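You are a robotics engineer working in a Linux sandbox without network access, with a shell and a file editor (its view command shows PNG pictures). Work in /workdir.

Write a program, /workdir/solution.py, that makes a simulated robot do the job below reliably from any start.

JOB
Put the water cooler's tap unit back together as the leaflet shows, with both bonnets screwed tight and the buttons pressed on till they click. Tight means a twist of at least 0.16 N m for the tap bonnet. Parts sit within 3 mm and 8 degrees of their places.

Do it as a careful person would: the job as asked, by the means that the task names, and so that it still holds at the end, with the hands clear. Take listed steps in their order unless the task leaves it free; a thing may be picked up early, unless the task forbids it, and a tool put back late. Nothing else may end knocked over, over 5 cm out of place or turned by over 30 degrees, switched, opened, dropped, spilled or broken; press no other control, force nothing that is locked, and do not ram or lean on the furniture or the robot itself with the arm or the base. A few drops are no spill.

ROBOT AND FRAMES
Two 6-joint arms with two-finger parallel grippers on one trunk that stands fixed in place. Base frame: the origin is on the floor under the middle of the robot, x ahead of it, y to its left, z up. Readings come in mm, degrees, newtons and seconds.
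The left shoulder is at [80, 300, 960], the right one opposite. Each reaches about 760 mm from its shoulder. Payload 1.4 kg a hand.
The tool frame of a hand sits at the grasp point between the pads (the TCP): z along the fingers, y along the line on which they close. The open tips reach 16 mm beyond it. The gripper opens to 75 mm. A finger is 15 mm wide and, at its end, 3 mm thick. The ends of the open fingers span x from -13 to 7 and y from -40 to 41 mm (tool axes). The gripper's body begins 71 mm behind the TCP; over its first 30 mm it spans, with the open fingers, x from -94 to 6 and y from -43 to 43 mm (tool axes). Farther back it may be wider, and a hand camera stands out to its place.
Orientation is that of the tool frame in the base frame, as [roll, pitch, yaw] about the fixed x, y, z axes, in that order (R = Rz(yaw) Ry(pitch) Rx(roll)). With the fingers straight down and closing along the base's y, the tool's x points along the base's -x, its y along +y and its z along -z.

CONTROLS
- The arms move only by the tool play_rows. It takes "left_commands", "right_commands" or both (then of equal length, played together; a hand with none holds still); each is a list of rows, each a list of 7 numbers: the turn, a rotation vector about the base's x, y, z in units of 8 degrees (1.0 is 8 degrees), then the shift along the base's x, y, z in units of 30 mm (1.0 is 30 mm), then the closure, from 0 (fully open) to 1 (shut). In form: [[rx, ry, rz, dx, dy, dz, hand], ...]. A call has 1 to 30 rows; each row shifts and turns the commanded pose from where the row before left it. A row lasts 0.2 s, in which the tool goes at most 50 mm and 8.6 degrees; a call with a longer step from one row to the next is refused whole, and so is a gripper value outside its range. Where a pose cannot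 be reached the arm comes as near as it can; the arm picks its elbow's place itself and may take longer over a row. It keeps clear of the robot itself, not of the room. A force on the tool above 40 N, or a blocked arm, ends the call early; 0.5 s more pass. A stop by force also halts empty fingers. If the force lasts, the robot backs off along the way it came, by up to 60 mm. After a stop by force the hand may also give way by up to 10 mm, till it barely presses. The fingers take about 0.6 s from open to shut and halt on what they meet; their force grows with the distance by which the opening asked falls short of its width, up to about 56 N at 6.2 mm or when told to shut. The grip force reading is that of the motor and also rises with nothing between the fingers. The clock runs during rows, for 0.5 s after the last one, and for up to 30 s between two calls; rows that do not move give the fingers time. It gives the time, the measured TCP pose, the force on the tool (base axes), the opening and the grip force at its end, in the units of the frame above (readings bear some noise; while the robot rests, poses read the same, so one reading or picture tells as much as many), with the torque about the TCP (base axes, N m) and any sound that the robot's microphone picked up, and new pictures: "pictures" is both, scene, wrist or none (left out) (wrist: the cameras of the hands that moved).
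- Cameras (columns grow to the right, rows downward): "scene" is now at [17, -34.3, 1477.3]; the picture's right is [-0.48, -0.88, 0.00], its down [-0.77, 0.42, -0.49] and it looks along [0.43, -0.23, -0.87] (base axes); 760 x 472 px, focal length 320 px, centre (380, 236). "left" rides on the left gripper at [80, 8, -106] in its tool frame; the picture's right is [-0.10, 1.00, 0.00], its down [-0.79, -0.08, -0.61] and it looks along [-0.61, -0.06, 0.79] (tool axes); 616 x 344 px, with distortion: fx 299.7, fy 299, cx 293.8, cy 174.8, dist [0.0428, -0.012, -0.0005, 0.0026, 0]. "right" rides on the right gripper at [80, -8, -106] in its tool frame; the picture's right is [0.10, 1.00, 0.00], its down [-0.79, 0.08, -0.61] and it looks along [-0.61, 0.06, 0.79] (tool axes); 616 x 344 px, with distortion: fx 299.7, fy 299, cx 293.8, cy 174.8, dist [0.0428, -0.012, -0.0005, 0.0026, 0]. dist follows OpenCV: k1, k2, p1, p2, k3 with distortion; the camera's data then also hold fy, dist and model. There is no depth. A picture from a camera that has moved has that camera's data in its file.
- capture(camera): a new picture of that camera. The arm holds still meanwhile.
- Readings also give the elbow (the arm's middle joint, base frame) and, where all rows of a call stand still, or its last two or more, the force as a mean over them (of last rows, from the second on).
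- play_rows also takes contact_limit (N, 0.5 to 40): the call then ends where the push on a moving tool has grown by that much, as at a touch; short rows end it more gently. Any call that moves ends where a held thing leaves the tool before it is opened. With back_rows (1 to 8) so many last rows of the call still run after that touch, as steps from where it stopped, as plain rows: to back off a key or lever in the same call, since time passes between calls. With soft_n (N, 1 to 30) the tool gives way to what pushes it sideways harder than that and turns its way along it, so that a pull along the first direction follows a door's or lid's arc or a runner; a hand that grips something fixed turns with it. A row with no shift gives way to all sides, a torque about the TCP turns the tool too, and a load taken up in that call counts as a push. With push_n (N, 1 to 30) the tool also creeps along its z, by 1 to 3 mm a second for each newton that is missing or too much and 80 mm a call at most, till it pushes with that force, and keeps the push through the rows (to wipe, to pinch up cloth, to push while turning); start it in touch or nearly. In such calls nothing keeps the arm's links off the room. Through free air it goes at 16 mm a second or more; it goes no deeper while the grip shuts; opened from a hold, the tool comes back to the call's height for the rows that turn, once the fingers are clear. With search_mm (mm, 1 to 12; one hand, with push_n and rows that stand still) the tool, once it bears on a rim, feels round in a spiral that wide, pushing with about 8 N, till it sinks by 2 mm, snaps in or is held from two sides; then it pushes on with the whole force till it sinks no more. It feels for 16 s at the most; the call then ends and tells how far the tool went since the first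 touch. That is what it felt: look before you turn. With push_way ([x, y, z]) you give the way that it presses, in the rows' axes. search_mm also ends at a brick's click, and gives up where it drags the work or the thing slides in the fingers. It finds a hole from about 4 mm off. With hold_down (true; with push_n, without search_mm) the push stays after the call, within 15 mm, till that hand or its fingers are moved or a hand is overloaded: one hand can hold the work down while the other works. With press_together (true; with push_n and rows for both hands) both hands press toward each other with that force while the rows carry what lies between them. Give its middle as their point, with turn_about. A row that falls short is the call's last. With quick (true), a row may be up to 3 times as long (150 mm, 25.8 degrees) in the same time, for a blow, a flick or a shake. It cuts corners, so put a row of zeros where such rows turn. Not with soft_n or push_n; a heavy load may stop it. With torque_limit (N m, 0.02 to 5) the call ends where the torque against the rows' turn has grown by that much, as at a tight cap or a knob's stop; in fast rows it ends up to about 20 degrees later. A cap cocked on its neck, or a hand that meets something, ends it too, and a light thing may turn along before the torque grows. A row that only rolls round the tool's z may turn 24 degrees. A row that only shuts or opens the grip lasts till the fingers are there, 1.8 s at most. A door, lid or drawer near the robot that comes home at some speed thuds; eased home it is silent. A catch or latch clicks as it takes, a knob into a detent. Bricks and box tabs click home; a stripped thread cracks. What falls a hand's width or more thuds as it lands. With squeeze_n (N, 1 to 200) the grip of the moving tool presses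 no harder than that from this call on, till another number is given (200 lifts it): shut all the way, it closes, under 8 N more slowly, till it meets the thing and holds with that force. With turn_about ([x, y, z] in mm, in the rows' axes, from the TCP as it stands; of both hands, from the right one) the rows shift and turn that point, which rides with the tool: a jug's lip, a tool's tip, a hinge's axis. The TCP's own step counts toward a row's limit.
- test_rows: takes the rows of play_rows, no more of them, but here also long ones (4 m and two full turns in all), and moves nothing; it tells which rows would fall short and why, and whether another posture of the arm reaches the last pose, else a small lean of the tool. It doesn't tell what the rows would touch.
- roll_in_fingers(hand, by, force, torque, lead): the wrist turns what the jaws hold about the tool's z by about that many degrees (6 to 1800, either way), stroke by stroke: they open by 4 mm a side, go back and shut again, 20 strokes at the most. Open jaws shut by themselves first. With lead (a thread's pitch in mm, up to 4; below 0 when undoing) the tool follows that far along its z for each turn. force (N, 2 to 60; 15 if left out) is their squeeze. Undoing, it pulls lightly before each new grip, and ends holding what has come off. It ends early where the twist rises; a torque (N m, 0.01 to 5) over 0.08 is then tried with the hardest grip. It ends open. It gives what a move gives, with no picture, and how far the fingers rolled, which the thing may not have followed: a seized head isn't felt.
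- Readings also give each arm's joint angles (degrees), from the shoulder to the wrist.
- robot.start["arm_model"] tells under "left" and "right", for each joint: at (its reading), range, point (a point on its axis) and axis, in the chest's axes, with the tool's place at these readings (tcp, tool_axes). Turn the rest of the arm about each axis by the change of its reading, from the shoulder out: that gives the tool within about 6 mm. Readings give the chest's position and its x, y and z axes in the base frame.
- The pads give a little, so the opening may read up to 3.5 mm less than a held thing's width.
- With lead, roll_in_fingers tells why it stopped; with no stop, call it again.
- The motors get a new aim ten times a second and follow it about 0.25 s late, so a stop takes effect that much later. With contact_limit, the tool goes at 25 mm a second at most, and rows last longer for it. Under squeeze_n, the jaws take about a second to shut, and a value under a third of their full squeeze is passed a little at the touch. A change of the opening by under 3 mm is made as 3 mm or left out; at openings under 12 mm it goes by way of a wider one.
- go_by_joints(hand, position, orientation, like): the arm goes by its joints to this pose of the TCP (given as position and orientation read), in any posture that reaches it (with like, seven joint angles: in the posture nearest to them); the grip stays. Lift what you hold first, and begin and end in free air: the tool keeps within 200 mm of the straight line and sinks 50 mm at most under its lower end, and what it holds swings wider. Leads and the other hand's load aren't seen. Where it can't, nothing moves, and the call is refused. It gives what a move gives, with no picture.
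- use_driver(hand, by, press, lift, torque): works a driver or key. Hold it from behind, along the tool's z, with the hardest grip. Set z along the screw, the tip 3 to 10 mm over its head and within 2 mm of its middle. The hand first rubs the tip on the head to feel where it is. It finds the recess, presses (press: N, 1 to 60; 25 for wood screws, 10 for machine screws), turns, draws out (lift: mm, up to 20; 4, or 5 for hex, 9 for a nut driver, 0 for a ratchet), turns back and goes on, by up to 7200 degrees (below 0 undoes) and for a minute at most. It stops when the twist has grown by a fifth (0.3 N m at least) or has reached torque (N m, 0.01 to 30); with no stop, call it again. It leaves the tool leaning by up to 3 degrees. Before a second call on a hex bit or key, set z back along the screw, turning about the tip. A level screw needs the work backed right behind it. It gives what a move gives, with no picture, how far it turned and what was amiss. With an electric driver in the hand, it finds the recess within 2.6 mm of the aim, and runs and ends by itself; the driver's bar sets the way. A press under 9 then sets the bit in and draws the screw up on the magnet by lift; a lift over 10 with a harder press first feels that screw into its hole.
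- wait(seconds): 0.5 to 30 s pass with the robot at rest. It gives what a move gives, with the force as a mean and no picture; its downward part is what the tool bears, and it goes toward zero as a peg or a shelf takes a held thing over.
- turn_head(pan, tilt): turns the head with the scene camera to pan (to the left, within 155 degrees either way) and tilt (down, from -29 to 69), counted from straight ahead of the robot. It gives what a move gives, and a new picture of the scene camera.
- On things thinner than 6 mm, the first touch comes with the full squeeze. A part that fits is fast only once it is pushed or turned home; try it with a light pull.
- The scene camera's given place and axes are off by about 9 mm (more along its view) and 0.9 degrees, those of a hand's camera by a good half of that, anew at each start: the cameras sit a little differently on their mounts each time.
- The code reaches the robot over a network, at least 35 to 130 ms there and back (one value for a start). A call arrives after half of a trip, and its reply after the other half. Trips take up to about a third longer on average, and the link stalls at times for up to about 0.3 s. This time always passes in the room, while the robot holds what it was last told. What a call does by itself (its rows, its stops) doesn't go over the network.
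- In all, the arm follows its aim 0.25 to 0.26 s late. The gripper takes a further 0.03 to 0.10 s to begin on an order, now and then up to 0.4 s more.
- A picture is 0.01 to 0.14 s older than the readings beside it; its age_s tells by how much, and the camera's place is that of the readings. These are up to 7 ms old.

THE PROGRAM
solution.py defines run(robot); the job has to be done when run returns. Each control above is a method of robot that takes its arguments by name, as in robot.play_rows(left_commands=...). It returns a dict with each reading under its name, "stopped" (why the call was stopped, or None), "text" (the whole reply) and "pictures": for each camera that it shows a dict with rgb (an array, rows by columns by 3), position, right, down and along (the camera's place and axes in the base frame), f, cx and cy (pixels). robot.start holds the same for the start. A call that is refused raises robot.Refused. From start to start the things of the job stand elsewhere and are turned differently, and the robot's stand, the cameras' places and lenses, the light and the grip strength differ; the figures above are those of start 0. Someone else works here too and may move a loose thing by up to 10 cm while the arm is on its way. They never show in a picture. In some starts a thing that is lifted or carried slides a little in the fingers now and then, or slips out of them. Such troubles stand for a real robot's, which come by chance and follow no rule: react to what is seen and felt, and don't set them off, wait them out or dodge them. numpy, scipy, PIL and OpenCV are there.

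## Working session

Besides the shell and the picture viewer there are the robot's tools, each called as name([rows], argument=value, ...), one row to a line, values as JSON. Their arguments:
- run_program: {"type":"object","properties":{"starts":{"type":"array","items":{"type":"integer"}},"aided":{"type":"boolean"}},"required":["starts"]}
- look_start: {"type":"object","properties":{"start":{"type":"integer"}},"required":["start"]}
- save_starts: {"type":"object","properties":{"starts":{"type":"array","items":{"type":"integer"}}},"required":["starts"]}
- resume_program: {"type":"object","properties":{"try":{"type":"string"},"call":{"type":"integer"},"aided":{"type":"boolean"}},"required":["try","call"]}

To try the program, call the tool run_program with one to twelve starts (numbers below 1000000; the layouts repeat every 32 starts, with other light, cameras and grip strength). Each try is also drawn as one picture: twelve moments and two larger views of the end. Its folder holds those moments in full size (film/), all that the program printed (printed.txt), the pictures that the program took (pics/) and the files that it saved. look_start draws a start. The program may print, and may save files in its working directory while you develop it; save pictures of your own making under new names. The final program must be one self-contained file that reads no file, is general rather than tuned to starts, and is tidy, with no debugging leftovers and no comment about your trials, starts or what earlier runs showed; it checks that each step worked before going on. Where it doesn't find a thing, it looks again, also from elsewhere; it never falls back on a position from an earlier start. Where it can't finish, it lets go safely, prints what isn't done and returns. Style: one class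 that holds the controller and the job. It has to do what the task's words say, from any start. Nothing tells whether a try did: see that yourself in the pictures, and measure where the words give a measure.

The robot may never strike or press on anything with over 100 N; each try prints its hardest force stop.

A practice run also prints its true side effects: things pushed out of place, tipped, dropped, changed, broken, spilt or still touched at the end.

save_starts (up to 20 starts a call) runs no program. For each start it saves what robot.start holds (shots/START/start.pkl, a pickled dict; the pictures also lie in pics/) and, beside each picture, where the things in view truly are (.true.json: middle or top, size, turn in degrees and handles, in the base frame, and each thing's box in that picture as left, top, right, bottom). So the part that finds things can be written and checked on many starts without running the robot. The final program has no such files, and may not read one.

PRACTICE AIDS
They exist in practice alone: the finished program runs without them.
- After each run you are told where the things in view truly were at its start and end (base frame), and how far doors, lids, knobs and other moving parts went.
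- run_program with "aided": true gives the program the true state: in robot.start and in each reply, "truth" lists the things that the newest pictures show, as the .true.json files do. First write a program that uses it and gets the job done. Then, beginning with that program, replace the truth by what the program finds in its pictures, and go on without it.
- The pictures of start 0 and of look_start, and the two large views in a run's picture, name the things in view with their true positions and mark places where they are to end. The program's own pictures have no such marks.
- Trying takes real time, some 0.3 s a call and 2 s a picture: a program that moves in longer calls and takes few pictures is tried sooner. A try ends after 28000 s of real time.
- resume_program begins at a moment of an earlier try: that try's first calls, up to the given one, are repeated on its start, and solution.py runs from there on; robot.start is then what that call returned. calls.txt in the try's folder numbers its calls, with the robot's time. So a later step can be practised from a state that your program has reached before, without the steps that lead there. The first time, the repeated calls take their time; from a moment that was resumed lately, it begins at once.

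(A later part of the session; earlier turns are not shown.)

```bash
cd /workdir && cat src/c_see.py
```

```text
class TapUnitJob:
    """Controller and job. One Kalman filter holds the arms' errors and every thing's pose."""

    # ------------------------------------------------------------ what is known

    def set_up_beliefs(self, start):
        self.state, self.doubt, self.things = np.zeros(0), np.zeros((0, 0)), []
        self.head = self.add_thing('head', None, None, np.eye(4), [0] * 7)
        self.eye = self.add_thing('scene', None, self.head, np.eye(4), [0.8 * DEG] * 3 + [7, 7, 10, 0.006])
        self.add_thing('plate', MOUNT_PLATE, None, np.eye(4), [0] * 7)
        self.mat = self.add_thing('mat', MAT, None, shift(390, 0, TABLE), [0] * 7)
        self.unit = self.add_thing('unit', UNIT, self.mat, np.eye(4), [0] * 7)
        for frame, corners in SURROUNDINGS:
            self.things.append(SimpleNamespace(name='room', model=shape([corners]), parent=self.mat, frame=frame,
                                               known=True, states=self.head.states, arm=False))
        self.parts = [self.add_thing(name, SHAPES[name.split()[-1]], self.mat, np.eye(4), [0] * 7) for name in PARTS]
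        for part in self.parts:
            part.kind, part.known, part.doubted = part.name.split()[-1], False, False
            part.home, part.drags, part.misses = None, 0, []
        self.hands = [self.add_hand(name, side, start) for name, side in zip(HANDS, (1, -1))]

    def add_states(self, spreads):
        first, count = len(self.state), len(spreads)
        self.state = np.r_[self.state, np.zeros(count)]
        self.doubt = np.pad(self.doubt, (0, count))
        self.doubt[first:, first:] = np.diag(np.square(spreads))
        return np.arange(first, first + count)

    def add_thing(self, name, model, parent, frame, spreads):
        """Its states: turn and shift in the parent's axes, and the error of its size or lens."""
        thing = SimpleNamespace(name=name, model=model, parent=parent, frame=frame, known=model is not None,
                                states=self.add_states(spreads), arm=False)
        self.things.append(thing)
        return thing

    def add_hand(self, name, side, start):
        """Its states: each joint's fixed error, its drift with the posture, and the shoulder's shift."""
        hand = SimpleNamespace(name=name, side=side, shoulder=np.array([60, 300 * side, 960.0]), arm=True, held=None,
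                               states=self.add_states([*JOINT_ERROR, *DRIFT, 2, 2, 2]))
        frames, link = forward(hand.shoulder, TRUED_POSTURE), np.eye(15)
        link[12:, :6] = -joint_twists(frames, frames[-1, :3, 3])[3:]
        own = np.ix_(hand.states, hand.states)
        self.doubt[own] = link @ self.doubt[own] @ link.T
        reading = self.tool_reading(hand, start)
        hand.joints, hand.opening, hand.lash = backward(hand.shoulder, reading), start[name + '_opening'], 0
        mount = inverse(reading) @ camera_pose(start['pictures'][name])
        hand.mount = mount
        hand.camera = self.add_thing(name, None, hand, mount, [0.5 * DEG] * 3 + [4, 4, 5.5, 0.004])
        hand.fingers = [self.add_thing('finger', model, hand, np.eye(4), [0, 0, 0, 0, 0.15, 0, 0])
                        for model in FINGERS]
        for model in (PALM, STALK):
            self.add_thing('body', model, hand, np.eye(4), [0] * 7)
        self.note_posture(hand, reading, hand.opening)
        return hand

    @staticmethod
    def tool_reading(hand, reply):
        axes = Rotation.from_euler('xyz', reply[hand.name + '_orientation'], degrees=True).as_matrix()
        return pose(axes, reply[hand.name + '_position'])

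    def note_posture(self, hand, reading, opening):
        joints = backward(hand.shoulder, reading)
        if np.isnan(joints).any():
            joints = hand.joints
        moved = np.abs(joints - hand.joints)
        keep = np.exp(-np.linalg.norm(moved) / (60 * DEG) - 0.04 * np.minimum(moved / (0.3 * DEG), 1))
        drift = hand.states[6:12]
        self.state[drift] *= keep
        self.doubt[drift] *= keep[:, None]
        self.doubt[:, drift] *= keep
        self.doubt[drift, drift] += (1 - keep ** 2) * DRIFT ** 2
        frames = forward(hand.shoulder, joints)
        hand.lash = (hand.lash + hand.joints - joints).clip(-BACKLASH, BACKLASH)
        hand.joints, hand.opening = joints, opening
        hand.flex = -FLEX * joint_twists(frames, carry(frames[-1], HAND_MASS_CENTRE))[5]
        for finger, side in zip(hand.fingers, (1, -1)):
            finger.frame = shift(y=side * opening / 2)

    def joint_error(self, hand):
        return self.state[hand.states[:6]] + self.state[hand.states[6:12]] + hand.flex + hand.lash

    def true_joints(self, hand):
        return hand.joints + self.joint_error(hand)

    def base(self, hand):
        return hand.shoulder + self.state[hand.states[12:]]

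    def links(self, hand, joints=None):
        return forward(self.base(hand), self.true_joints(hand) if joints is None else joints)

    def where(self, thing):
        if thing is None:
            return np.eye(4)
        if thing.arm:
            return self.links(thing)[-1]
        return self.where(thing.parent) @ self.local(thing)

    def local(self, thing):
        change = self.state[thing.states]
        return pose(turn(change[:3]) @ thing.frame, thing.frame[:3, 3] + change[3:6])

    def twists(self, thing):
        """How a thing's true pose changes with the states."""
        if thing is None:
            return np.zeros((6, len(self.state)))
        if thing.arm:
            out = self.twists(None)
            out[:, thing.states[:12]] = np.tile(joint_twists(self.links(thing), 0), 2)
            out[3:, thing.states[12:]] = np.eye(3)
            return out
        out, axes = self.twists(thing.parent), self.where(thing.parent)[:3, :3]
        out[:3, thing.states[:3]] = out[3:, thing.states[3:6]] = axes
        out[3:, thing.states[:3]] = skew(self.where(thing)[:3, 3]) @ axes
        return out

    def put(self, thing, parent, frame, turns, shifts, about=None):
        """Believe afresh that a thing is at this world pose and rides with this parent."""
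        thing.parent, thing.frame, thing.known = parent, inverse(self.where(parent)) @ frame, True
        self.state[thing.states] = self.doubt[thing.states] = self.doubt[:, thing.states] = 0
        self.loosen(thing, turns, shifts, about)

    def loosen(self, thing, turns, shifts, about=None):
        """Adds doubt: turns in degrees about a point, and shifts, both in the parent's frame."""
        spread = np.eye(6)
        if about is not None:
            spread[3:, :3] = skew(about - self.local(thing)[:3, 3])
        spread = spread * np.r_[np.ones(3) * turns * DEG, np.ones(3) * shifts]
        self.doubt[np.ix_(thing.states[:6], thing.states[:6])] += spread @ spread.T

    # ------------------------------------------------------------ fitting models to pictures

    def open_view(self, name, picture):
        if name == 'scene':
            camera, self.head.frame = self.eye, camera_pose(picture)
        else:
            hand = self.hands[HANDS.index(name)]
            camera = hand.camera
            self.note_posture(hand, camera_pose(picture) @ inverse(hand.mount), hand.opening)
        return SimpleNamespace(camera=camera, rgb=picture['rgb'], given=lens_of(picture),
                               image=edge_image(picture['rgb']), maps={})

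    def lens(self, view):
        zoom = 1 + self.state[view.camera.states[6]]
        return SimpleNamespace(**{**vars(view.given), 'focal': view.given.focal * zoom})

    def pixels(self, view, points):
        local = carry(inverse(self.where(view.camera)), np.reshape(points, (-1, 3)))
        return np.where(local[:, 2:] > 15, project(self.lens(view), local), -100)

    def covered(self, view, points, owner=None):
        """Which world points lie behind a known thing or an arm."""
        eye, out = self.where(view.camera)[:3, 3], np.zeros(len(points), bool)
        for thing in self.things:
            if thing.known and not (thing.model is STALK and thing.parent is view.camera.parent):
                back = inverse(self.where(thing))
                margin = -0.25 if thing is owner else 0.8
                out[~out] = hidden(thing.model.walls, carry(back, eye), carry(back, points[~out]), margin)
        for hand in self.hands:
            if view.camera is not hand.camera:
                rays, centres = (eye - points)[:, None], arm_balls(self.links(hand))
                along = (((centres - points[:, None]) * rays).sum(2) / (rays ** 2).sum(2)).clip(0, 1)
                miss = np.linalg.norm(points[:, None] + along[..., None] * rays - centres, axis=2)
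                out |= (miss < ARM_BALLS[:, 4]).any(1)
        return out

    def trace(self, view, thing):
        """Edge points of a thing that the picture should show."""
        frame, lens = self.where(thing), self.lens(view)
        placed = inverse(self.where(view.camera)) @ frame
        marks = outline(thing.model, lens, placed, 2.5 if thing.model.radius < 80 else 4.0)
        points = carry(frame, marks.points)
        marks = subset(marks, in_picture(lens, self.pixels(view, points), 4) & (points[:, 2] > TABLE - 3))
        return subset(marks, ~self.covered(view, carry(frame, marks.points), thing))

    def linearise(self, traces):
        """Pixels and normals of traced edges, and how they move: pixels = rates @ gains @ states."""
        pixels, normals, rates, gains = [], [], [], []
        for number, (view, thing, marks) in enumerate(traces):
            frame, lens = self.where(thing), self.lens(view)
            swell = (marks.points - thing.model.middle) @ frame[:3, :3].T / thing.model.radius
            points = carry(frame, marks.points) + swell * self.state[thing.states[6]]
            here, moves = self.pixels(view, points), pixel_rates(lens, self.where(view.camera), points)
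            normal = unit(self.pixels(view, points + 0.1 * marks.way @ frame[:3, :3].T) - here)[:, ::-1] * [1, -1]
            rate = np.zeros((len(points), 2, 8 * len(traces)))
            rate[:, :, 8 * number:8 * number + 8] = np.dstack([moves, moves[..., 3:] @ swell[..., None], here - lens.centre])
            gain = np.vstack([self.twists(thing) - self.twists(view.camera), np.zeros((2, len(self.state)))])
            gain[6, thing.states[6]] = gain[7, view.camera.states[6]] = 1
            for pile, item in zip((pixels, normals, rates, gains), (here, normal, rate, gain)):
                pile.append(item)
        return [np.concatenate(pile) for pile in (pixels, normals, rates, gains)]

    def trace_all(self, views, group):
        """The traces of all things in all pictures, and for each point the number of its trace."""
        traces = [(view, thing, self.trace(view, thing)) for view, thing in product(views, group)]
        traces = [trace for trace in traces if len(trace[2].points)]
        return traces, np.repeat(np.arange(len(traces)), [len(marks.points) for _, _, marks in traces])

    def blurred_maps(self, view, blur):
        if not view.maps:
            view.maps[0] = np.array(edge_maps(view.image), np.float16)
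        if blur not in view.maps:
            view.maps[blur] = np.array([(cv2.GaussianBlur(m, (0, 0), blur) - cv2.blur(m, (8 * blur + 1,) * 2))
                                        * np.sqrt(blur) for m in view.maps[0].astype(np.float32)], np.float16)
        return view.maps[blur]

    def search(self, views, group, random):
        """Anneal random guesses over all that the doubt allows; gives the best change of state."""
        traces, owners = self.trace_all(views, group)
        if len(owners) < 12:
            return 0
        pixels, normals, rates, gains = self.linearise(traces)
        some = np.linspace(0, len(pixels) - 1, min(len(pixels), 220)).astype(int)
        pixels, rates, owners = pixels[some], rates[some], owners[some]
        bins = np.round(np.arctan2(normals[some, 1], normals[some, 0]) * 8 / np.pi).astype(int) % 8
        values, vectors = np.linalg.eigh(self.doubt)
        root = vectors * np.sqrt(values.clip(0))
        moves, sizes, ways = np.linalg.svd(rates.reshape(2 * len(pixels), -1) @ gains @ root, full_matrices=False)
        count = min(int((sizes > 0.8 * np.sqrt(len(pixels))).sum()), 8)
        if not count:
            return 0
        moves, spread = (moves * sizes)[:, :count].T.astype(np.float32), sizes[:count] / np.sqrt(len(pixels))
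        guesses = 1.2 * random.standard_normal((int(np.clip(60 * np.prod(spread.clip(1.5) / 1.5), 400, 8000)), count))
        for blur in (4, 4, 4, 2, 2, 2, 1, 1, 1)[0 if spread[0] > 6 else 4:]:
            spots = (pixels + 0.5 + (guesses @ moves).reshape(len(guesses), -1, 2)).astype(int)
            merit = 0
            for number, (view, _, _) in enumerate(traces):
                column, row = spots[:, owners == number].clip(0, view.given.size - 1).T
                merit += self.blurred_maps(view, blur)[bins[owners == number, None], row, column].sum(0, float) / len(pixels)
            best = guesses[np.argsort(0.002 * (guesses ** 2).sum(1) - merit)[:15 * blur]]
            step = np.minimum(0.6 * blur / spread, 0.6)
            guesses = np.vstack([best, np.repeat(best, 20, 0) + step * random.standard_normal((20 * len(best), count))])
        return root @ ways[:count].T @ best[0]

    def refine(self, views, group, prior, reaches):
        """Pulls the state onto the nearest edges. Gives the share of them found and the doubt removed."""
        traces, owners = self.trace_all(views, group)
        if len(owners) < 12:
            return SimpleNamespace(support=-1, state=prior)
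        for reach in reaches:
            pixels, normals, rates, gains = self.linearise(traces)
            offsets, strength = np.hstack([find_edges(view.image, pixels[owners == number], normals[owners == number], reach)
                                           for number, (view, _, _) in enumerate(traces)])
            rates, spread = np.einsum('na,nak->nk', normals, rates), self.doubt @ gains.T
            wanted, left = offsets + rates @ gains @ (self.state - prior), offsets
            trust = strength ** 4 / (strength ** 4 + 2.5 ** 4) / 0.5 ** 2 / (1 + np.bincount(owners) / 30)[owners]
            for scale in (reach / 2, reach / 3, reach / 3):
                weighted = rates.T * trust / (1 + (left / scale) ** 2) ** 2
                gain = spread @ np.linalg.inv(np.eye(len(gains)) + weighted @ rates @ gains @ spread)
                self.state = prior + gain @ weighted @ wanted
                left = wanted - rates @ gains @ (self.state - prior)
        return SimpleNamespace(support=np.mean((np.abs(left) < 0.8) & (strength > 1.6)), state=self.state,
                               learnt=gain @ weighted @ rates @ spread.T, details=(traces, owners, pixels, normals, offsets, left, strength))

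    def fit(self, views, group, need=0.55, tries=1):
        """Matches things to pictures and learns from them if the share of edges found reaches need.

        Returns that share, or -1 where the pictures can't show them.
        """
        sizes = [thing.states[6] for thing in group]
        self.state[sizes] = self.doubt[sizes] = self.doubt[:, sizes] = 0
        self.doubt[sizes, sizes] = 0.25 ** 2
        prior, matches = self.state, []
        for attempt in range(tries):
            start = best.state if attempt % 3 else prior
            self.state = start
            self.state = start + self.search(views, group, np.random.default_rng(attempt))
            matches.append(self.refine(views, group, prior, (6, 5, 4, 3, 3, 2, 1.6)[0 if attempt % 2 else 4:]))
            best = max(matches, key=lambda match: match.support)
            if best.support > 0.82:
                break
        self.state = prior
        if best.support > 0:
            self.report_fit(views, group, *best.details, best.support)
        if best.support >= need:
            self.state = best.state
            self.doubt -= (best.learnt + best.learnt.T) / 2
        return best.support

    def report_fit(self, *details):
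        pass
```

```bash
cd /workdir && cat src/e_find.py src/e_plan.py
```

```text
    # ------------------------------------------------------------ finding things

    def find_mat(self, view):
        """Places the mat where its outline holds the most teal. Returns whether its edges fit there."""
        x, y = np.mgrid[0:1000:4, -800:800:4]
        pixels = self.pixels(view, np.dstack([x, y, np.full(x.shape, TABLE)])).reshape(*x.shape, 2)
        red, green, blue = np.moveaxis(sample(np.log(view.rgb.astype(np.float32) + 5), pixels), -1, 0)
        teal = (green - red > 0.2) & (np.abs(blue - green) < 0.6 * (green - red))
        size = np.ptp(MAT.corners, axis=0)[1::-1] / 4
        score = cv2.blur(teal.astype(np.float32), tuple(size.round().astype(int)), borderType=cv2.BORDER_CONSTANT)
        best = np.unravel_index(score.argmax(), x.shape)
        frame = shift(x[best] - MAT.middle[0], y[best], TABLE)
        self.put(self.mat, None, frame, (0, 0, 0.05), (12, 12, 0))
        self.put(self.unit, self.mat, frame, (0, 0, 0.1), (0.4, 0.4, 0))
        return score.max() > 0.3 and self.fit([view], [self.unit, self.mat], 0.6, 4) >= 0.6

    def chart(self, view, floor=0):
        """Keeps a picture for searching: its camera's place over the mat, and what it shows at a floor's height."""
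        mat, cells = self.where(self.mat), CHART + floor * Z
        view.back, view.lens, view.floor = inverse(self.where(view.camera)) @ mat, self.lens(view), floor
        pixels = self.pixels(view, carry(mat, cells)).reshape(*CHART.shape[:2], 2)
        free = in_picture(view.lens, pixels[1::3, 1::3], 3)
        free[free] = ~self.covered(view, carry(mat, cells[1::3, 1::3][free]))
        free = cv2.resize(cv2.erode(free.astype(np.uint8), None), CHART.shape[1::-1], interpolation=cv2.INTER_NEAREST) > 0
        red, green, blue = cv2.split(np.log(cv2.GaussianBlur(view.rgb.astype(np.float32), (0, 0), 0.7) + 5))
        view.colours = cv2.merge([(red + green + blue) / 3, red - green, blue - (red + green) / 2])
        view.chart = sample(view.colours, pixels)
        on_mat = free & (np.abs(CHART - MAT.middle) < np.ptp(MAT.corners, axis=0) / 2 + 20 * Z).all(2)
        if on_mat.sum() > 300:
            view.camera.teal = np.median(view.chart[on_mat], axis=0)
        view.colours, view.chart = view.colours - view.camera.teal, view.chart - view.camera.teal
        sight = inverse(view.back)[:3, 3] - cells
        view.weight = free * unit(sight)[..., 2] ** 4 * 1e5 / (sight ** 2).sum(2)
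        return view

    @staticmethod
    def colour_misfit(colours, part):
        *colour, spread = COLOURS[part.name]
        return (((colours - np.float32(colour)) / np.float32([0.5, spread, spread])) ** 2).sum(-1)

    def candidates(self, views, part, rest, allowed):
        """Poses at which the part's footprint has its colour and stands out from what is round it."""
        weight = sum(view.weight for view in views)
        chart = (sum(view.chart * view.weight[..., None] for view in views) / (weight[..., None] + 1e-9)).astype(np.float32)
        half, lying = int(part.model.radius / CELL) + 6, abs(rest[2, 2]) < 0.9
        yaws = np.arange(0, 180, 6 if part.model.radius > 50 else 20 if lying else 180) * DEG
        scores, seen = [], (weight > 0).astype(np.float32)
        for yaw in yaws:
            footprint = np.zeros((2 * half + 1,) * 2, np.float32)
            corners = carry(turn(Z * yaw) @ rest, part.model.corners)[:, 1::-1] / CELL + half
            cv2.fillConvexPoly(footprint, cv2.convexHull(corners.round().astype(np.int32)), 1)
            kernels = cv2.erode(footprint, None), cv2.dilate(footprint, None, iterations=5) - cv2.dilate(footprint, None)
            inside, around = (cv2.filter2D(chart, -1, k) / (cv2.filter2D(seen, -1, k)[..., None] + 1) for k in kernels)
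            contrast = np.linalg.norm((inside - around) * np.float32([0.6, 1, 1]), axis=2)
            scores.append(np.sqrt(contrast) / (1 + self.colour_misfit(inside, part) / 8))
        score, best = np.max(scores, axis=0) * allowed * seen, np.argmax(scores, axis=0)
        peaks = np.argwhere((score == cv2.dilate(score, None, iterations=5)) & (score > 0))
        peaks = peaks[np.argsort(-score[tuple(peaks.T)])[:12]]
        return [shift(*CHART[i, k, :2]) @ turn(Z * (yaws[best[i, k]] + flip)) @ rest
                for i, k in peaks for flip in (0, np.pi)[:1 + lying]]

    def verify(self, views, part, frame, stages=((2.0, 3, 2), (0.7, 3, 1))):
        """Slides a pose to where the part's edges fit all pictures best. Gives its merit and that pose.

        Each stage has a stride, a number of strides to either side and a blur. A plain sighting has a merit over 1.
        """
        model = part.model
        inner = np.vstack([0.55 * piece.corners + 0.45 * piece.middle for piece in model.pieces])
        turns = (-1, -0.5, 0, 0.5, 1) if abs(frame[2, 2]) < 0.9 or model.radius > 50 else (0,)
        for stride, count, blur in stages:
            middle, span = carry(frame, model.middle), range(-count, count + 1)
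            steps = np.array(list(product(turns, span, span))) * [3 / model.radius, 1, 1] * stride
            merits, total, misfit, reach = np.zeros(len(steps)), 0.15, 0, int(stride * count / CELL)
            cells = tuple(slice(max(index - reach, 0), index + reach + 1) for index in chart_cell(middle))
            for view in sorted(views, key=lambda view: -view.weight[cells].max())[:5]:
                weight, placed = np.sqrt(view.weight[cells].max()), view.back @ frame
                if not weight:
                    break
                marks = outline(model, view.lens, placed, max(2, model.radius / 10))
                marks = subset(marks, ~hidden(model.walls, inverse(placed)[:3, 3], marks.points, -0.25))
                pixels, ahead = (project(view.lens, carry(placed, marks.points + k * marks.way)) for k in (0, 0.1))
                bins = np.round(azimuth((ahead - pixels).T) * 8 / np.pi + 4).astype(int) % 8
                rates = pixel_rates(view.lens, shift(*-middle) @ inverse(view.back), carry(frame, marks.points) - middle)
                spots = (pixels + 0.5 + (rates[..., 2:5] @ steps.T).transpose(2, 0, 1)).astype(int).clip(0, view.lens.size - 1)
                merits += weight * self.blurred_maps(view, blur)[bins, spots[..., 1], spots[..., 0]].mean(1, float)
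                colour = np.median(sample(view.colours, project(view.lens, carry(placed, inner))), axis=0)
                misfit += weight * min(self.colour_misfit(colour, part), 12 if len(views) > 1 else 30)
                total += weight
            yaw, dx, dy = steps[merits.argmax()]
            frame = shift(*middle + [dx, dy, 0]) @ turn(Z * yaw) @ shift(*-middle) @ frame
        return merits.max() / (total + misfit / 8) / (0.035 if model.radius > 50 else 0.06), frame

    def search_area(self, floor):
        """Cells of the chart where a lost part may lie: on the free table, or on a higher floor in the drip tray."""
        coarse = CHART[::2, ::2].reshape(-1, 3)
        if floor:
            allowed = (np.abs(carry(inverse(self.local(self.unit)), coarse))[:, :2] < (40, 90)).all(1)
        else:
            taken = np.array([bounds(inverse(self.where(self.mat)) @ self.where(thing), piece.corners)
                              for thing in self.things if thing.known for piece in thing.model.pieces])
            allowed = (coarse[:, 0] > TABLE_EDGE) & np.all([distances(box[None], coarse)[0] > 5 for box in taken], axis=0)
        return allowed.reshape(CHART[::2, ::2].shape[:2]).repeat(2, 0).repeat(2, 1)

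    def locate(self, views, part, rests):
        """Looks for a part in charted pictures. Gives the two likeliest poses, each after its merit."""
        part.known, floor = False, views[0].floor
        allowed = self.search_area(floor)
        found = [self.verify(views, part, frame) for rest in rests for frame in self.candidates(views, part, rest, allowed)]
        if max((merit for merit, _ in found), default=0) < 1.6 and part.model.radius < 30:
            tiles = CHART[8::17, 8::17][cv2.dilate(allowed.astype(np.uint8), None, iterations=8)[8::17, 8::17] > 0]
            likely = [carry(frame, part.model.middle) for _, frame in sorted(found, key=lambda match: -match[0])[:6]]
            for rest in rests if floor else rests[:1]:
                lying = abs(rest[2, 2]) < 0.9
                for (x, y, _), yaw in product(likely if lying and not floor else tiles, range(0, 360, 30 if lying else 360)):
                    rough = self.verify(views, part, shift(x, y) @ turn(Z * yaw * DEG) @ rest, ((2.5, 7, 2),))[1]
                    found.append(self.verify(views, part, rough, ((0.8, 3, 1),)))
        best = []
        for merit, frame in sorted(found, key=lambda match: -match[0]):
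            middle = carry(frame, part.model.middle)
            cell, misses = chart_cell(middle), sum(np.linalg.norm(middle - miss) < 12 for miss in part.misses)
            if allowed[cell] and merit > 0.45 and misses < 3 and len(best) < 2:
                best.append((merit, self.where(self.mat) @ frame))
                cv2.circle(allowed.view(np.uint8), (int(cell[1]), int(cell[0])), 15, 0, -1)
        return best

    def lay(self, part, frame, turns, shifts):
        """Believes that a part lies on the table at this pose."""
        middle = carry(inverse(self.where(self.mat)) @ frame, part.model.middle)
        self.put(part, self.mat, frame, (0, 0, turns), (shifts, shifts, 0.3), middle)

    def confirm(self, view, part, frame, rests):
        """Tries a part's ways of lying round a likely place on a fresh picture. Returns whether one fits."""
        spot, options = carry(frame, part.model.middle) * [1, 1, 0] + TABLE * Z, [frame]
        for rest in rests:
            yaws = range(0, 360, 30) if abs(rest[2, 2]) < 0.9 else (0,)
            options += [shift(*spot) @ turn(Z * yaw * DEG) @ rest for yaw in yaws if part.model.radius < 50]
        supports = []
        for option in options:
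            self.lay(part, option, 10, 5)
            supports.append(self.fit([view], [part], np.inf))
        self.lay(part, options[np.argmax(supports)], 10, 5)
        if part.kind == 'grille' or view.floor:
            self.loosen(part, (6, 6, 0), (0, 0, 4 if part.kind == 'grille' else 2))
        need = self.least_support(part) + 0.12
        fits = self.fit([view], [part], need, 3) >= need
        others = [self.middle(other) for other in self.parts if other.known and other.parent is self.mat and other is not part]
        part.known = (fits and self.verify([view], part, self.local(part), ((0.7, 1, 1),))[0] > 0.9
                      and all(np.linalg.norm(self.middle(part) - other) > 8 for other in others))
        return part.known

    def middle(self, thing):
        return carry(self.where(thing), thing.model.middle)

    # ------------------------------------------------------------ choosing grasps

    def rate_pose(self, hand, frame, opening, obstacles):
        """How much room and reach a tool pose leaves; None where it has too little."""
        joints = backward(self.base(hand), frame)
        spare = self.spare(hand, joints, frame)
        if spare < 2:
            return None
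        points = self.hand_points(opening)
        tips = points[:, 3] == 0
        tip = self.clearance(hand, joints, points[tips], obstacles, 4) + self.leeway / 3
        body = self.clearance(hand, joints, points[~tips], obstacles, 14) + self.leeway if tip > 0.5 else 0
        if body < 1:
            return None
        strain = 1.5 * joints[4] ** 2 + 0.5 * joints[5] ** 2 + np.interp(joints[2] / DEG, (24, 38, 55), (11, 2, 0))
        failed = sum(np.abs(frame - tried)[:3, :3].max() < 0.2 and np.linalg.norm(frame - tried) < 25 for tried in self.setbacks)
        return tip + 2 * np.sqrt(body) + 1.5 * np.sqrt(min(spare, 16)) - strain - 4 * failed

    def rate_poses(self, hand, frames, opening, obstacles):
        """The ratings of several poses, or None if one of them won't do."""
        ratings = []
        for frame in frames:
            ratings.append(self.rate_pose(hand, frame, opening, obstacles))
            if ratings[-1] is None:
                return None
        return ratings

    @staticmethod
    def backed_off(tool, distance):
        """A tool pose drawn back between straight up and along the fingers."""
        return shift(*distance * unit(Z - tool[:3, 2])) @ tool

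    def best_spin(self, hand, poses, hold, opening, rise, obstacles, twist=0):
        """Best of a part's poses for a grasp, with room to come, go and twist: its rating and that pose."""
        rated = [(self.rate_pose(hand, frame @ hold, opening, obstacles), frame) for frame in poses if (frame @ hold)[2, 2] < 0.2]
        for rating, frame in sorted((entry for entry in rated if entry[0] is not None), key=lambda entry: -entry[0]):
            tool = frame @ hold
            steps = shift(z=rise) @ tool, self.backed_off(tool, 20), self.backed_off(tool, 50), frame @ turn(-Z * twist) @ hold
            ratings = self.rate_poses(hand, steps, opening, obstacles)
            if ratings:
                return min(rating, ratings[0] + 1), frame
        return None

    def equal_poses(self, part, frame):
        step = 180 if part.model.radius > 50 else 5 if self.leeway else 10
        return [frame @ turn(Z * spin * DEG) for spin in range(0, 360, step)]

    def ways_to_take(self, part, frame, bank=0):
        """Rating and spun pose by hand and grasp, for a part that lies at frame.

        With bank, the hand may come tipped sideways; the part rights itself between the closing pads.
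        """
        ways = {}
        for hand in self.hands:
            obstacles = self.obstacles(hand, [part])
            for number, grasp in enumerate(GRASPS[part.kind]):
                poses = self.equal_poses(part, frame)
                for spun, angle in product(poses, (bank, -bank) if bank else ()):
                    pad, axis = carry(spun @ grasp.hold, PAD), unit(np.cross((spun @ grasp.hold)[:3, 1], Z))
                    poses.append(shift(*pad) @ turn(axis * angle * DEG) @ shift(*-pad) @ spun)
                best = self.best_spin(hand, poses, grasp.hold, grasp.width + 2 * self.gap(), 15, obstacles)
                if best:
                    ways[hand.name, number] = best
        return ways

    def gap(self):
        return GAP - self.leeway / 3

    def ways_to_seat(self, part, side):
        """The same for its seat. What goes under the taps may be brought with its far side raised."""
        ways, home = {}, self.where(self.unit) @ seat(part.kind, side)
        edge, rise = part.model.corners[part.model.corners[:, 2] < 1, 0].max(), SEATS[part.kind][1] + 5
        for hand in self.hands:
            obstacles = self.obstacles(hand, [part])
            for tilt in TILTS.get(part.kind, (0,)):
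                frame = home @ shift(-edge) @ turn(-Y * tilt * DEG) @ shift(edge)
                for number, grasp in enumerate(GRASPS[part.kind]):
                    best = self.best_spin(hand, self.equal_poses(part, frame), grasp.hold, grasp.width + 6, rise, obstacles,
                                          20 * DEG * (part.kind == 'bonnet'))
                    if best and tilt and self.body_room(hand, best[1] @ grasp.hold, grasp.width + 6, obstacles) < 8:
                        continue
                    if best and best[0] - tilt / 4 > ways.get((hand.name, number), (-99,))[0]:
                        ways[hand.name, number] = best[0] - tilt / 4, best[1]
        return ways

    def body_room(self, hand, frame, opening, obstacles):
        points = self.hand_points(opening)
        return self.clearance(hand, backward(self.base(hand), frame), points[points[:, 3] > 0], obstacles, 14)

    def best_move(self, part, sources, targets, side=None):
        """The carry that suits both ends best, or None. It ends at a seat, or with no side on the mat."""
        moves = []
        for name, number in sorted(sources.keys() & targets.keys()):
            (first, source), (last, target) = sources[name, number], targets[name, number]
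            grasp = GRASPS[part.kind][number]
            moves.append(SimpleNamespace(
                part=part, hand=self.hands[HANDS.index(name)], grasp=grasp, number=number, side=side, guide=None,
                spin=inverse(self.where(part)) @ source, aside=np.eye(4), toe=np.zeros(3), end=0, pull=None,
                target=inverse(self.where(self.mat if side is None else self.unit)) @ target,
                rating=min(first, last) + 0.2 * (first + last) + grasp.merit))
        return max(moves, key=lambda move: move.rating, default=None)

    def free_rests(self, part):
        """Poses in which a part can be laid down on the mat, clear of everything else."""
        mat = self.where(self.mat)
        obstacles = np.array([bounds(self.where(thing), piece.corners) for thing in self.things
                              if thing.known and thing is not part for piece in thing.model.pieces])
        grid = np.array([[x, y, 8] for x in range(-180, 20, 20) for y in range(-340, 341, 20)], float)
        room = np.minimum(distances(obstacles, carry(mat, grid)).min(0), part.model.radius + 60)
        merit = room - 0.08 * np.linalg.norm(carry(mat, grid)[:, :2] - [400, 0], axis=1)
        if part.home is not None:
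            yield mat @ part.home
        for _ in range(4):
            spot = grid[merit.argmax()]
            merit[np.linalg.norm(grid - spot, axis=1) < 130] = -np.inf
            for rest in RESTS[part.kind]:
                turned = part.model.radius > 50 or abs(rest[2, 2]) < 0.9
                for yaw in range(0, 180 if part.model.radius > 50 else 360, 45) if turned else (0,):
                    frame = mat @ shift(*spot[:2]) @ turn(Z * yaw * DEG) @ rest
                    points = carry(frame, self.skins[part.kind])
                    if points[:, 2].min() < TABLE + 3 and distances(obstacles, points).min() > 12:
                        yield frame

    def plan_stop(self, hand):
        """A carry that lays down what a hand holds, or None."""
        part, held = hand.held, {(hand.name, hand.move.number): (20, np.eye(4))}
        for self.leeway, frame in product((0, 3), self.free_rests(part)):
            stop = self.best_move(part, held, self.ways_to_take(part, frame))
            if stop:
                return stop
        return None

    def plan_detour(self, part, sources, targets):
        """First carry of a way to the seat over one or two stops on the mat, or None."""
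        stops, options = [], []
        for frame in self.free_rests(part):
            ways = self.ways_to_take(part, frame)
            first, last = self.best_move(part, sources, ways), self.best_move(part, ways, targets)
            stops.append((first, ways, last))
            if first and last:
                options.append((min(first.rating, last.rating), first))
                if options[-1][0] > 17 or len(options) > 5:
                    break
        if not options:
            for (first, ways, _), (_, others, last) in product(stops, stops):
                between = first and last and self.best_move(part, ways, others)
                if between:
                    options.append((min(first.rating, between.rating, last.rating), first))
        return max(options, key=lambda option: option[0], default=(0, None))[1]

    def ways_to_hook(self, part, pull):
        """Poses that put one fingertip just over a part's rear edge, from where it can sink and pull."""
        frame, way = self.where(part), unit(pull)
        surface, middle = carry(frame, self.skins[part.kind]), carry(frame, part.model.middle)
        edge = np.r_[(middle + 0.8 * way * ((surface - middle) @ way).min())[:2], surface[:, 2].max()]
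        sink = shift(z=-0.15 * np.ptp(surface[:, 2]))
        for hand in self.hands:
            obstacles = self.obstacles(hand, [part])
            for lean, swing, roll, side in product(DRAG_LEANS, range(-45, 46, 5), (-10, 0, 10), (1, -1)):
                axes = tool_axes(azimuth(edge - hand.shoulder) + swing * DEG, lean * DEG, roll * DEG)
                corners = carry(axes, FINGERS[side < 0].pieces[0].corners + side * DRAG_OPENING / 2 * Y)
                tool = pose(axes, edge - corners[corners[:, 2] < corners[:, 2].min() + 0.5].mean(0))
                steps = [shift(*share * pull) @ sink @ tool for share in (0, 0.3, 0.6, 1)] + [self.backed_off(tool, 50)]
                rating = abs(way @ axes[:3, 1]) < 0.6 and self.rate_poses(hand, steps, DRAG_OPENING, obstacles)
                if rating:
                    yield SimpleNamespace(part=part, hand=hand, pull=pull, sink=sink, rating=min(rating),
                                          hold=inverse(frame) @ shift(z=2) @ tool, tip=carry(inverse(tool), edge))

    def plan_drag(self, part):
        """A way to draw a hemmed-in part into the open, or None."""
        frame, things, options = self.where(part), self.obstacles(self.hands[0], [part])[1:], []
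        surface = carry(frame, self.skins[part.kind])
        for length, way in product((40, 75), ring(1, 0, 12)):
            room = [distances(things, surface + step * way).min() for step in range(0, length + 1, 5)]
            if min(room) > min(room[0] - 1.5, 4) and room[-1] > 12:
                ratings = [rating for rating, _ in self.ways_to_take(part, shift(*length * way) @ frame).values()]
                options.append((np.mean(sorted(ratings + [0] * 3)[-3:]) - length / 20, length * way))
        for merit, pull in sorted(options, key=lambda option: -option[0]):
            drag = merit > 8 and max(self.ways_to_hook(part, pull), key=lambda drag: drag.rating, default=None)
            if drag:
                return drag
        return None

    def plan(self, parts, side):
        """The next carry towards getting one of these parts onto its seat. Failing that a drag, or a tight carry."""
        bank, options = BANKS.get(parts[0].kind, 0), []
        for self.leeway, bank, penalty in ((0, 0, 0), (0, bank, 2), (3, bank, 7)):
            targets = self.ways_to_seat(parts[0], side)
            sources = [self.ways_to_take(part, self.where(part), bank) for part in parts]
            moves = [self.best_move(part, ways, targets, side) for part, ways in zip(parts, sources)]
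            move = max(filter(None, moves), key=lambda move: move.rating, default=None)
            for part, ways in zip(parts, sources):
                move = move or (ways and self.plan_detour(part, ways, targets))
            if move:
                options.append((move.rating - penalty, self.leeway, move))
                if move.rating > 9:
                    break
            for part, ways in zip(parts, sources):
                hemmed = not options or max((rating for rating, _ in ways.values()), default=0) < 9
                drag = penalty and hemmed and part.parent is self.mat and part.drags < 2 and self.plan_drag(part)
                if drag:
                    return drag
        for part in parts:
            part.known = bool(options) or part.parent is self.unit
        self.insist(options, f'found no way to grasp the {parts[0].name} and seat it')
        _, self.leeway, move = max(options, key=lambda option: option[0])
        return move

    def plan_strokes(self, part):
        """Hand, grasp and range of spins with which an upright bonnet can be turned farthest."""
        frame, spins, options = shift(*self.where(part)[:3, 3]), np.arange(-120, 121, 5) * DEG, []
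        for hand in self.hands:
            obstacles = self.obstacles(hand, [part])
            for grasp in (grasp for grasp in GRASPS[part.kind] if 50 <= grasp.lean <= 80):
                tools = [frame @ turn(Z * spin) @ grasp.hold for spin in spins]
                ratings = np.array([self.rate_pose(hand, tool, STROKE_OPENING, obstacles) or 0 for tool in tools])
                for low, count in product(range(len(spins)), range(4, 19, 2)):
                    span = ratings[low:low + count + 1]
                    if len(span) > count and span.min() > 8:
                        options.append((count + span.min() + grasp.merit, hand, grasp, spins[low + count], spins[low]))
        self.insist(options, 'found no room to turn the bonnet')
        return max(options, key=lambda option: option[0])[1:]
```

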